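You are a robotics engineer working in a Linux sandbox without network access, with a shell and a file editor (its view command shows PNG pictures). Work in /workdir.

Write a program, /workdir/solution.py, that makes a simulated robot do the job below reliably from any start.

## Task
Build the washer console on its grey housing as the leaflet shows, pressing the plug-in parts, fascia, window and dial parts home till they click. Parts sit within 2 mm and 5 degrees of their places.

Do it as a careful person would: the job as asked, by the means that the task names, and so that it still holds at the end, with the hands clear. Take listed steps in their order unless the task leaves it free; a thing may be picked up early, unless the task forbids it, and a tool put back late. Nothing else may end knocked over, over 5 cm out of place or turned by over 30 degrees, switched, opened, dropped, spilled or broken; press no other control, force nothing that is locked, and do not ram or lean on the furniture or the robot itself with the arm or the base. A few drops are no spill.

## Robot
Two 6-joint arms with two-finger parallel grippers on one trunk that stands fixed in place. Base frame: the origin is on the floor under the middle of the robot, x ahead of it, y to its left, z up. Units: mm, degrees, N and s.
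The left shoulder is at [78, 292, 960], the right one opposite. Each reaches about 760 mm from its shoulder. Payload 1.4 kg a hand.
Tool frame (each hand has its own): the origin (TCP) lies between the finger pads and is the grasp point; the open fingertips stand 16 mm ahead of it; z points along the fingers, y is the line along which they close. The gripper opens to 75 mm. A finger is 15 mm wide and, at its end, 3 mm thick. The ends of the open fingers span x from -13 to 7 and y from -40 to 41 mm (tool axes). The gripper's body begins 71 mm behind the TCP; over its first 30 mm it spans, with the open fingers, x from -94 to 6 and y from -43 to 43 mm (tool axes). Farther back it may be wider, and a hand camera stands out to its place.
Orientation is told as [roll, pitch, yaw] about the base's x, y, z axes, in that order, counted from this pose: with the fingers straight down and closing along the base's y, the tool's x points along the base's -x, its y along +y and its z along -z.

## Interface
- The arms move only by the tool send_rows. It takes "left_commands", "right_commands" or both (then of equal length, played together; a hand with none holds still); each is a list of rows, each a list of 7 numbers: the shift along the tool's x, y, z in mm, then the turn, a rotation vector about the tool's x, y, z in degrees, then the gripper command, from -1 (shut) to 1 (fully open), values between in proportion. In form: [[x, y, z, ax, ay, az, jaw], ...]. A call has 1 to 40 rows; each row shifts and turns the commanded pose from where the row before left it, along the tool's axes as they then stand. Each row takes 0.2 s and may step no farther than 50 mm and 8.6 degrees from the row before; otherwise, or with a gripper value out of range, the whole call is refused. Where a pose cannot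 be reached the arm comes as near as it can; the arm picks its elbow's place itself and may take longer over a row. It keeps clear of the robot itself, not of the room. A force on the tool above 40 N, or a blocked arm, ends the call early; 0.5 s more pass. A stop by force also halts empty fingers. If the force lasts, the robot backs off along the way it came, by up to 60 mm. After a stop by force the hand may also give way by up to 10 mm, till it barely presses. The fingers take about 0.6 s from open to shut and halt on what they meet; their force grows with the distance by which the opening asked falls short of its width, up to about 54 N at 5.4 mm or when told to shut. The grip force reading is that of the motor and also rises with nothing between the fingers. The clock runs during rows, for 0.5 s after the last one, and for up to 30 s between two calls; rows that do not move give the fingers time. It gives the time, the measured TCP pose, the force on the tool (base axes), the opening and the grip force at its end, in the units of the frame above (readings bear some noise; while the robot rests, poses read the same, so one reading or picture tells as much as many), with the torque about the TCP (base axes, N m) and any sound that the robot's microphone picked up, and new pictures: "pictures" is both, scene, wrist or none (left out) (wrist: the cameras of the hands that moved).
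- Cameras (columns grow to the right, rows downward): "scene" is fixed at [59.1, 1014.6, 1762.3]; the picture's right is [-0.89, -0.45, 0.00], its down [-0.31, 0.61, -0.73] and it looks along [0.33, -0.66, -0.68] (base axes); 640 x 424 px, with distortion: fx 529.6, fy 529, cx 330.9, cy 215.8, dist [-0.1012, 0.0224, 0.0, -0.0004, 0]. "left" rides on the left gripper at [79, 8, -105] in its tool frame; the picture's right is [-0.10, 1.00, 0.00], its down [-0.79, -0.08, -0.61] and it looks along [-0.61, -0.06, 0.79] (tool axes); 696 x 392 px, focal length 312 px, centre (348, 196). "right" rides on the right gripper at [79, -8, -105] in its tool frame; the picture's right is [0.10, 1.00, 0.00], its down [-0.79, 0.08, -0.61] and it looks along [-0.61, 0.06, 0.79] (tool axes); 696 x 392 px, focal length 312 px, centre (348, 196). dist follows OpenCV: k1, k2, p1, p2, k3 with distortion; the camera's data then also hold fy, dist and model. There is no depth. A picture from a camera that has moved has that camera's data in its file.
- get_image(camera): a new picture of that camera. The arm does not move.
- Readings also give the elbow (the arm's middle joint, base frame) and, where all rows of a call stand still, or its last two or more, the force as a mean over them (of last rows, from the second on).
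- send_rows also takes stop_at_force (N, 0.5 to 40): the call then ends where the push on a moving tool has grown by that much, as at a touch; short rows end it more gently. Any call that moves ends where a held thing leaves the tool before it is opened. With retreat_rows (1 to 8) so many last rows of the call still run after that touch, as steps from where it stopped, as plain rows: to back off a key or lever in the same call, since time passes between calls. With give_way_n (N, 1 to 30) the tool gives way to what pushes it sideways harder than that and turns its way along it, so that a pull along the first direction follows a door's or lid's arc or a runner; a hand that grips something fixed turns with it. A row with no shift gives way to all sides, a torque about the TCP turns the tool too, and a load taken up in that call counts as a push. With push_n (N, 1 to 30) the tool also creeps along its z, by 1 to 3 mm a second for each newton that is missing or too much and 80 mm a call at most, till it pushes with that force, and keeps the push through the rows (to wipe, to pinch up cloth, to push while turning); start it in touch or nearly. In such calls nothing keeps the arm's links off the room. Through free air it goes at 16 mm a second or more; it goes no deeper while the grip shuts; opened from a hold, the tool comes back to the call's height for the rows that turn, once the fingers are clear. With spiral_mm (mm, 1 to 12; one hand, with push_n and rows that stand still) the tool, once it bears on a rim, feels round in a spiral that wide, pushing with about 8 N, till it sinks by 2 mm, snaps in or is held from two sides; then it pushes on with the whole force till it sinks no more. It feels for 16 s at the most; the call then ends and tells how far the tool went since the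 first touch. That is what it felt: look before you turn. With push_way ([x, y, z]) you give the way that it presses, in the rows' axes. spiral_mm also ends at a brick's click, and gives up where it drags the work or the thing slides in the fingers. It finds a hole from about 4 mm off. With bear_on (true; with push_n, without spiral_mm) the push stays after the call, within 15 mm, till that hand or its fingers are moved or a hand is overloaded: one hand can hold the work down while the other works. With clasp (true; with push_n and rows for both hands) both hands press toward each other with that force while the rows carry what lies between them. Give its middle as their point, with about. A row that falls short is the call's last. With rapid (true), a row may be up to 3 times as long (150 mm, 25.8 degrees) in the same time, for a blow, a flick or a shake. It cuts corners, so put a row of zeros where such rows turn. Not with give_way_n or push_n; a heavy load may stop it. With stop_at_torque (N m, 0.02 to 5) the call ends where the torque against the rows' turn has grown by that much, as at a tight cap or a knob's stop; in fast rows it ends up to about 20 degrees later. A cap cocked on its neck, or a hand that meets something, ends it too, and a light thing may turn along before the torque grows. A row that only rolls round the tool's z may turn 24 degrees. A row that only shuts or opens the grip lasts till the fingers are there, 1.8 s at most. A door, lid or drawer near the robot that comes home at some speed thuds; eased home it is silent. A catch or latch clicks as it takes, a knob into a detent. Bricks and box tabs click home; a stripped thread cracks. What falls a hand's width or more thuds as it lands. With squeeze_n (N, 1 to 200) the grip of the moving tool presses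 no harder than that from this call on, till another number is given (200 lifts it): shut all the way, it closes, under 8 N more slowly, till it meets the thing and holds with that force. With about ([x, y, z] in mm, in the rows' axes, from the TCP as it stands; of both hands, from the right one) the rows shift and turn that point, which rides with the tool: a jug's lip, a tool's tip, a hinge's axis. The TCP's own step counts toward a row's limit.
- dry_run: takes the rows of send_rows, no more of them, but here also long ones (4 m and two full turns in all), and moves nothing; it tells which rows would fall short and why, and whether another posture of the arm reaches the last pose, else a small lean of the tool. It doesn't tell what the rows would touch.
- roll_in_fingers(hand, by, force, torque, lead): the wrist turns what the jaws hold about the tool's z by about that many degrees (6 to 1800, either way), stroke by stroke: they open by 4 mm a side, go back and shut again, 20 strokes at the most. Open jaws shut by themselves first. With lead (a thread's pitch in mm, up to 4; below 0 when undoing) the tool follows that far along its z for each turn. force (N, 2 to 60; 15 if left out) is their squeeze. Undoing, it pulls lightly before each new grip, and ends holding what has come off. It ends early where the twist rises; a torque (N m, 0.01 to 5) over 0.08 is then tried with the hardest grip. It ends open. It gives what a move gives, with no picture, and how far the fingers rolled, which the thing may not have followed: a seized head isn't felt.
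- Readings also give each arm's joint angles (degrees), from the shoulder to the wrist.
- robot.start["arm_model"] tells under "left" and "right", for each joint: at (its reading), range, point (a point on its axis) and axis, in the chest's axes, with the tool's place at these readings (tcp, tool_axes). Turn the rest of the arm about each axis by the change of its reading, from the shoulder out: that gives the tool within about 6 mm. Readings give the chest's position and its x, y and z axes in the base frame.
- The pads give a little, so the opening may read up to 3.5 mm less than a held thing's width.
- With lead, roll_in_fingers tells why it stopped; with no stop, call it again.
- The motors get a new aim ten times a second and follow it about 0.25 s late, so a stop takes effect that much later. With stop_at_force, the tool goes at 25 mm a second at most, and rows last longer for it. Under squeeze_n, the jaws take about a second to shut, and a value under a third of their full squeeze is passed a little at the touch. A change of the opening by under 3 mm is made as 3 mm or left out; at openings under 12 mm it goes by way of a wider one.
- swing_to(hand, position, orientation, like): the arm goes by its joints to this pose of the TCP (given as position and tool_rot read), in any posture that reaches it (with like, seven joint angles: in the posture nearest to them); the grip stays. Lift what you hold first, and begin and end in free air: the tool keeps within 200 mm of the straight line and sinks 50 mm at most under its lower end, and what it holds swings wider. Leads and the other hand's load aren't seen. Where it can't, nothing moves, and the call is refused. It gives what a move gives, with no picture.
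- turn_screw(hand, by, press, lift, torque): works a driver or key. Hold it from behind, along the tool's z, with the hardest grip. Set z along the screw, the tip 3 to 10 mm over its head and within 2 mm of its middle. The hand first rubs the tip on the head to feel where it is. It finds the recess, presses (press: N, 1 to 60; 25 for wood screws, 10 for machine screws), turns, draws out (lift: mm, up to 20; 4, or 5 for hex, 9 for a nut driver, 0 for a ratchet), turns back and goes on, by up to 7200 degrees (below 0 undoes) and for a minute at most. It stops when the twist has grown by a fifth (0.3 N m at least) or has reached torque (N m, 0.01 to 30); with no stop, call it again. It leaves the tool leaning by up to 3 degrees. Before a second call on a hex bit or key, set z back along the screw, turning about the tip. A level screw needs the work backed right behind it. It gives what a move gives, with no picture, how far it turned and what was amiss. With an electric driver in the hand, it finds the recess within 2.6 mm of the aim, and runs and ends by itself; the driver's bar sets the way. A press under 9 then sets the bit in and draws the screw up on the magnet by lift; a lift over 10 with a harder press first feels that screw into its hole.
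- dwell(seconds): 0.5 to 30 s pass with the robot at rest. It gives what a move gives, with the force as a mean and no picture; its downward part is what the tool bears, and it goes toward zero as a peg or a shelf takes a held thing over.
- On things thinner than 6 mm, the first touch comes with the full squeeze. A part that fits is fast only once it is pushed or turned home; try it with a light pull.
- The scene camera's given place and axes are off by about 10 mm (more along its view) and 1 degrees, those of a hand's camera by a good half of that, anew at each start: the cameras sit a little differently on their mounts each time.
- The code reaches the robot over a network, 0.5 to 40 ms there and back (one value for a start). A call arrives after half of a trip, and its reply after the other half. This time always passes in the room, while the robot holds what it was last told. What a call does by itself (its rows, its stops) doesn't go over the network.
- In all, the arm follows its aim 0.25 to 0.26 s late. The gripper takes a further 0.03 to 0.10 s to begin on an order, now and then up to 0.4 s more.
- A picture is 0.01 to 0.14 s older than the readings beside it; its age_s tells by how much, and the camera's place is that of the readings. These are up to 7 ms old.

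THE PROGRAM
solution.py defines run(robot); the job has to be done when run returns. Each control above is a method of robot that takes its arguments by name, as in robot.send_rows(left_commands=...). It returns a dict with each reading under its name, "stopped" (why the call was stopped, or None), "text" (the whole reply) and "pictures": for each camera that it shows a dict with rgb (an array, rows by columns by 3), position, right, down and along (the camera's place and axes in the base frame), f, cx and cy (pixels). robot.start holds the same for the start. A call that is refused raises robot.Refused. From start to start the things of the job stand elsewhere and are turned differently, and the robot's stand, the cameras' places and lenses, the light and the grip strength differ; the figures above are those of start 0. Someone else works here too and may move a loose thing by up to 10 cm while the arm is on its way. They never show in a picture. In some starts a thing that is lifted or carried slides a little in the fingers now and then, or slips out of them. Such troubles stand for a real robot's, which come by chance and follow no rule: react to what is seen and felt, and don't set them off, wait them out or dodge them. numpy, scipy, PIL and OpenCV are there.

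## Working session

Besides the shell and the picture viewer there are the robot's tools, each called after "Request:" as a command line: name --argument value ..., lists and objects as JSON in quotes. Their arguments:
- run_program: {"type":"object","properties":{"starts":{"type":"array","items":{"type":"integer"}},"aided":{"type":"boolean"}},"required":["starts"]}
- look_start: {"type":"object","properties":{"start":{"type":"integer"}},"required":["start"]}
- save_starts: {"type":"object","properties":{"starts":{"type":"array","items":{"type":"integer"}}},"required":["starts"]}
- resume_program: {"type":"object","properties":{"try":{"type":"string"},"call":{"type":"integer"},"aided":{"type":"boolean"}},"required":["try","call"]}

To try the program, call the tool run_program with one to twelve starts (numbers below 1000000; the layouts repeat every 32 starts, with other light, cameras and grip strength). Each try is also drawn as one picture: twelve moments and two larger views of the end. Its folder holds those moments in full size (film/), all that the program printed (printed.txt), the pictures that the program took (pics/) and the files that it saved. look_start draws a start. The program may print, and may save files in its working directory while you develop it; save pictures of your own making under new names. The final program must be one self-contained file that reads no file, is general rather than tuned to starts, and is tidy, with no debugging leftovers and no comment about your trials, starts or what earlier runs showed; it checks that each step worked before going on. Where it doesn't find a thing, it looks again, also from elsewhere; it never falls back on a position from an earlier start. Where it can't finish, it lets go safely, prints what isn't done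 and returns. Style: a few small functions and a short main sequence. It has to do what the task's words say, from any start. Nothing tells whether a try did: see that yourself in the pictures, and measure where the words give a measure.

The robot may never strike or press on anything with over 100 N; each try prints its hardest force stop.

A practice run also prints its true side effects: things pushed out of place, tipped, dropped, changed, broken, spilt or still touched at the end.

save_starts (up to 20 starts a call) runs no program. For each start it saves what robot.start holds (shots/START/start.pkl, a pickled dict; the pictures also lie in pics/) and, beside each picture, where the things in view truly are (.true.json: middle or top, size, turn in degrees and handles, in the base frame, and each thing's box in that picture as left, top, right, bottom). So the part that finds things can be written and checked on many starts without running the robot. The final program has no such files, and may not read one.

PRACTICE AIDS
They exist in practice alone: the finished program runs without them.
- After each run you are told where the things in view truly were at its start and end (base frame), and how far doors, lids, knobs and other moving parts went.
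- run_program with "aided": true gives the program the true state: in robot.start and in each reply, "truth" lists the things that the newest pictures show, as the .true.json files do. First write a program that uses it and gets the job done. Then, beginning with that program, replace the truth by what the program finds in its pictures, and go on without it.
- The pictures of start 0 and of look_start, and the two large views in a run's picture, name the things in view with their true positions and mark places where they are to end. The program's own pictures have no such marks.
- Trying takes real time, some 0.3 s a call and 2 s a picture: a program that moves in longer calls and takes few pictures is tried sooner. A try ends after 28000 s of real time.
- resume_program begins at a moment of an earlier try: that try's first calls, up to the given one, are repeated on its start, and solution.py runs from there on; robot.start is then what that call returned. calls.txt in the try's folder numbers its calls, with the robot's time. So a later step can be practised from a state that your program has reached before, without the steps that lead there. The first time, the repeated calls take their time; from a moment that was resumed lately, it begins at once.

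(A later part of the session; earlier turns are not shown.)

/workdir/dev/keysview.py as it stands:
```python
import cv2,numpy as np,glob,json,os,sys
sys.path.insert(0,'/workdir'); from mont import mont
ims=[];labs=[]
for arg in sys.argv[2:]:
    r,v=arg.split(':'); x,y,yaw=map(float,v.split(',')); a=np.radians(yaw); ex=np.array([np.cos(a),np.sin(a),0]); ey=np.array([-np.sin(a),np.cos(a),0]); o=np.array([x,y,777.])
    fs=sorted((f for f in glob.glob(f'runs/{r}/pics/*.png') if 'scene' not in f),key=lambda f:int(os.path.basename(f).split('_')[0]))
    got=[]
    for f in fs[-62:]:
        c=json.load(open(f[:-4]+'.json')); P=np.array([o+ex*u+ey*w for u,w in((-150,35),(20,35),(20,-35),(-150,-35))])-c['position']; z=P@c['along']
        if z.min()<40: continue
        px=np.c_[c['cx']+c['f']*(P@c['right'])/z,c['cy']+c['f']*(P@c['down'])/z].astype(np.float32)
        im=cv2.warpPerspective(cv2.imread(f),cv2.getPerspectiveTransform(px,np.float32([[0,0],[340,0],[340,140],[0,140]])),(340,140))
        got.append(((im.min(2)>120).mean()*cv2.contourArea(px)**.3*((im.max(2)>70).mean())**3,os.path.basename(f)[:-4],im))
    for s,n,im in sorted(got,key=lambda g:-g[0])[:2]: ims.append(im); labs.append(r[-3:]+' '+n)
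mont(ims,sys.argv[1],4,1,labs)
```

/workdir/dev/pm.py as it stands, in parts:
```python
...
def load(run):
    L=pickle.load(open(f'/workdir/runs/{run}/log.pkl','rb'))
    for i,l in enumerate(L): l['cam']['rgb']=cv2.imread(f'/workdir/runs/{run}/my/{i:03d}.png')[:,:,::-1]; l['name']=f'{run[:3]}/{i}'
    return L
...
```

View /workdir/v/a.png

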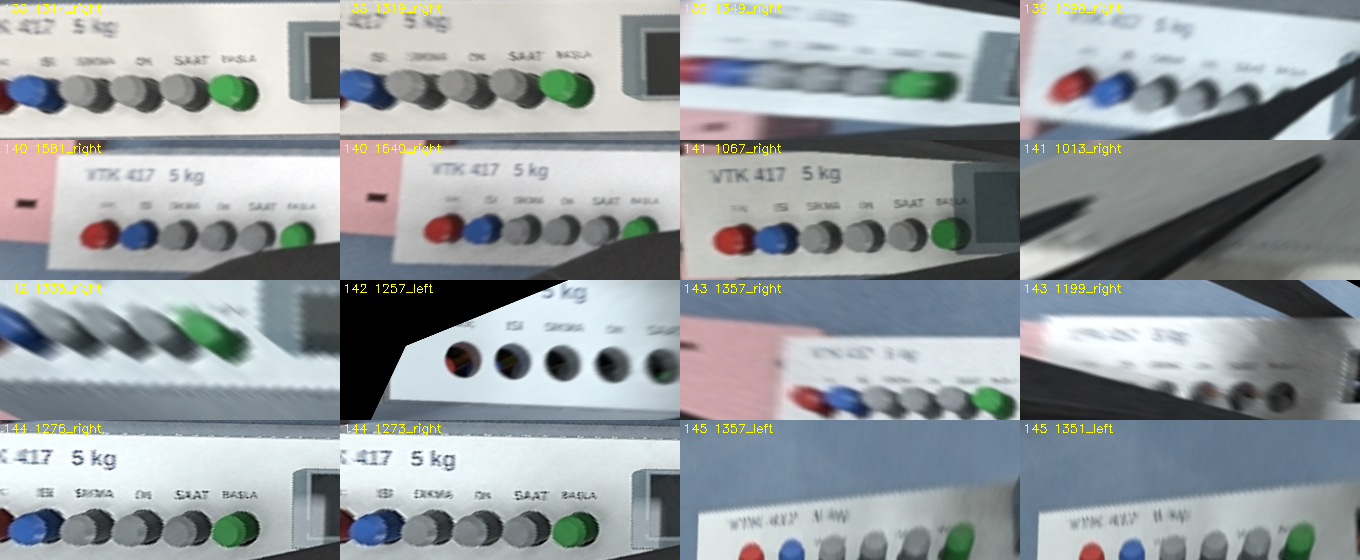

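Request:
run_program --starts '[146,147]'

```text
start 146: the program ran to its end; ended at 3051 s after 1345 calls; force stops 0; side effects: none; picture: runs/074_start146/film.png
truly, at the start (base frame, mm): console housing middle [443.0, -132.0, 749.0], turned -89.0 degrees; circuit board middle [343.0, -163.0, 763.0], turned -95.0 degrees; key frame middle [417.0, 258.0, 746.0], turned -173.0 degrees; red push key middle [252.0, -121.0, 755.0], turned 161.0 degrees; blue push key middle [323.0, 149.0, 755.0], turned -154.0 degrees; grey push key middle [325.0, 35.0, 755.0], turned -174.0 degrees; grey push key middle [247.0, -290.0, 755.0], turned -3.0 degrees; grey push key middle [359.0, -345.0, 755.0], turned 21.0 degrees; green push key middle [612.0, -125.0, 755.0], turned -52.0 degrees; light ring middle [573.0, -382.0, 751.0], turned 84.0 degrees; console fascia middle [523.0, -133.0, 756.0], turned -90.0 degrees; relay middle [604.0, -14.0, 747.0], turned 50.0 degrees; relay middle [628.0, 121.0, 747.0], turned 74.0 degrees; film capacitor middle [700.0, 144.0, 745.0], turned -138.0 degrees; buzzer middle [364.0, 211.0, 748.0], turned 54.0 degrees; time display middle [534.0, 57.0, 746.0], turned 68.0 degrees
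truly, at the end (base frame, mm): console housing middle [447.0, -132.0, 749.0], turned -90.0 degrees; green push key middle [436.0, -120.0, 768.0], turned -7.0 degrees; light ring middle [447.0, -242.0, 761.0], turned 77.0 degrees; console fascia middle [447.0, -132.0, 761.0], turned -90.0 degrees; time display middle [447.0, -177.0, 764.0], turned -90.0 degrees; display window middle [447.0, -178.0, 779.0], turned 90.0 degrees; dial bezel middle [447.0, -242.0, 779.0], turned -2.0 degrees; programme grip middle [447.0, -241.0, 794.0], turned 67.0 degrees; centre cap middle [447.0, -241.0, 805.0], turned -57.0 degrees; trim holder middle [460.0, -382.0, 746.0], turned -90.0 degrees; red tape gun middle [429.0, 804.0, 769.0], turned 10.0 degrees; board rest middle [343.0, -163.0, 746.0], turned -95.0 degrees

start 147: the program ran to its end; ended at 2891 s after 1295 calls; force stops 0; side effects: none; picture: runs/074_start147/film.png
truly, at the start (base frame, mm): console housing middle [449.0, -29.0, 749.0], turned -86.0 degrees; circuit board middle [365.0, -50.0, 763.0], turned -90.0 degrees; key frame middle [570.0, 266.0, 746.0], turned -99.0 degrees; red push key middle [272.0, 11.0, 755.0], turned -113.0 degrees; blue push key middle [337.0, 114.0, 755.0], turned 153.0 degrees; grey push key middle [377.0, 193.0, 755.0], turned -160.0 degrees; grey push key middle [318.0, -219.0, 755.0], turned -172.0 degrees; grey push key middle [321.0, -253.0, 755.0], turned -7.0 degrees; green push key middle [333.0, 202.0, 755.0], turned -113.0 degrees; light ring middle [370.0, -268.0, 751.0], turned 80.0 degrees; console fascia middle [558.0, -57.0, 756.0], turned -90.0 degrees; relay middle [560.0, 163.0, 747.0], turned 133.0 degrees; relay middle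 [296.0, -28.0, 747.0], turned -15.0 degrees; film capacitor middle [353.0, 254.0, 745.0], turned -35.0 degrees; buzzer middle [577.0, 116.0, 748.0], turned -89.0 degrees; time display middle [391.0, 359.0, 746.0], turned 28.0 degrees
truly, at the end (base frame, mm): console housing middle [456.0, -33.0, 749.0], turned -86.0 degrees; green push key middle [444.0, -23.0, 768.0], turned -77.0 degrees; light ring middle [465.0, -143.0, 761.0], turned 86.0 degrees; console fascia middle [456.0, -33.0, 761.0], turned -86.0 degrees; time display middle [460.0, -79.0, 764.0], turned -86.0 degrees; display window middle [460.0, -79.0, 779.0], turned 94.0 degrees; dial bezel middle [465.0, -142.0, 779.0], turned -73.0 degrees; programme grip middle [465.0, -143.0, 794.0], turned 52.0 degrees; centre cap middle [465.0, -143.0, 805.0], turned 37.0 degrees; trim holder middle [487.0, -313.0, 746.0], turned -81.0 degrees; red tape gun middle [429.0, 854.0, 769.0], turned 10.0 degrees
```

```bash
cd /workdir; for s in 146 147; do echo "$s: [$(cat runs/074_start$s/printed.txt)]"; done; cmp solution.py dev/sol_072.py && cmp solution.py runs/074_start147/solution.py && echo same; grep -n -E "open\(|pickle|import os|truth|TODO|DEBUG" solution.py; grep -n "print(" solution.py; python3 dev/keysview.py v/a.png 074_start146:447,-132,-90 074_start147:456,-33,-86; python3 - <<'E'
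import glob,json,numpy as np
for lay in (10,11,12,13,14,15,16,17,18,19):
    T={}
    for f in glob.glob(f'/workdir/shots/{lay}/pics/*.true.json'):
        for t in json.load(open(f))['things']:
            if 'holder' in t['name']: T[t['name']]=(t['centre'][:2],t['yaw'])
    r=glob.glob(f'/workdir/runs/07[234]_start{128+lay}')[0]
    C=[l.split() for l in open(r+'/calls.txt')]; d=np.diff([0]+[float(c[1]) for c in C])
    n=sum(1 for i in range(1,len(d)-2) if all(1.45<x<1.65 for x in d[i:i+2]) and C[i][3]==C[i+1][3]=='send_rows' and (C[i+2][3]=='dry_run') and not 1.45<d[i-1]<1.65)
    print(128+lay,T,'recover-like',n)
E
```

```text
146: []
147: []
same
2317:            print("A part has popped out of its seat and has not clicked again.")
2319:        print(f"Stopped: {trouble}. Not built in: {', '.join(step[0] for step in to_do)}.")
138 {} recover-like 0
139 {} recover-like 0
140 {} recover-like 0
141 {} recover-like 0
142 {} recover-like 1
143 {} recover-like 1
144 {} recover-like 0
145 {} recover-like 0
146 {} recover-like 1
147 {} recover-like 0
```

View /workdir/v/a.png

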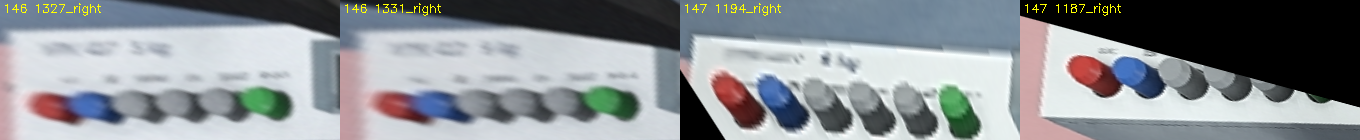

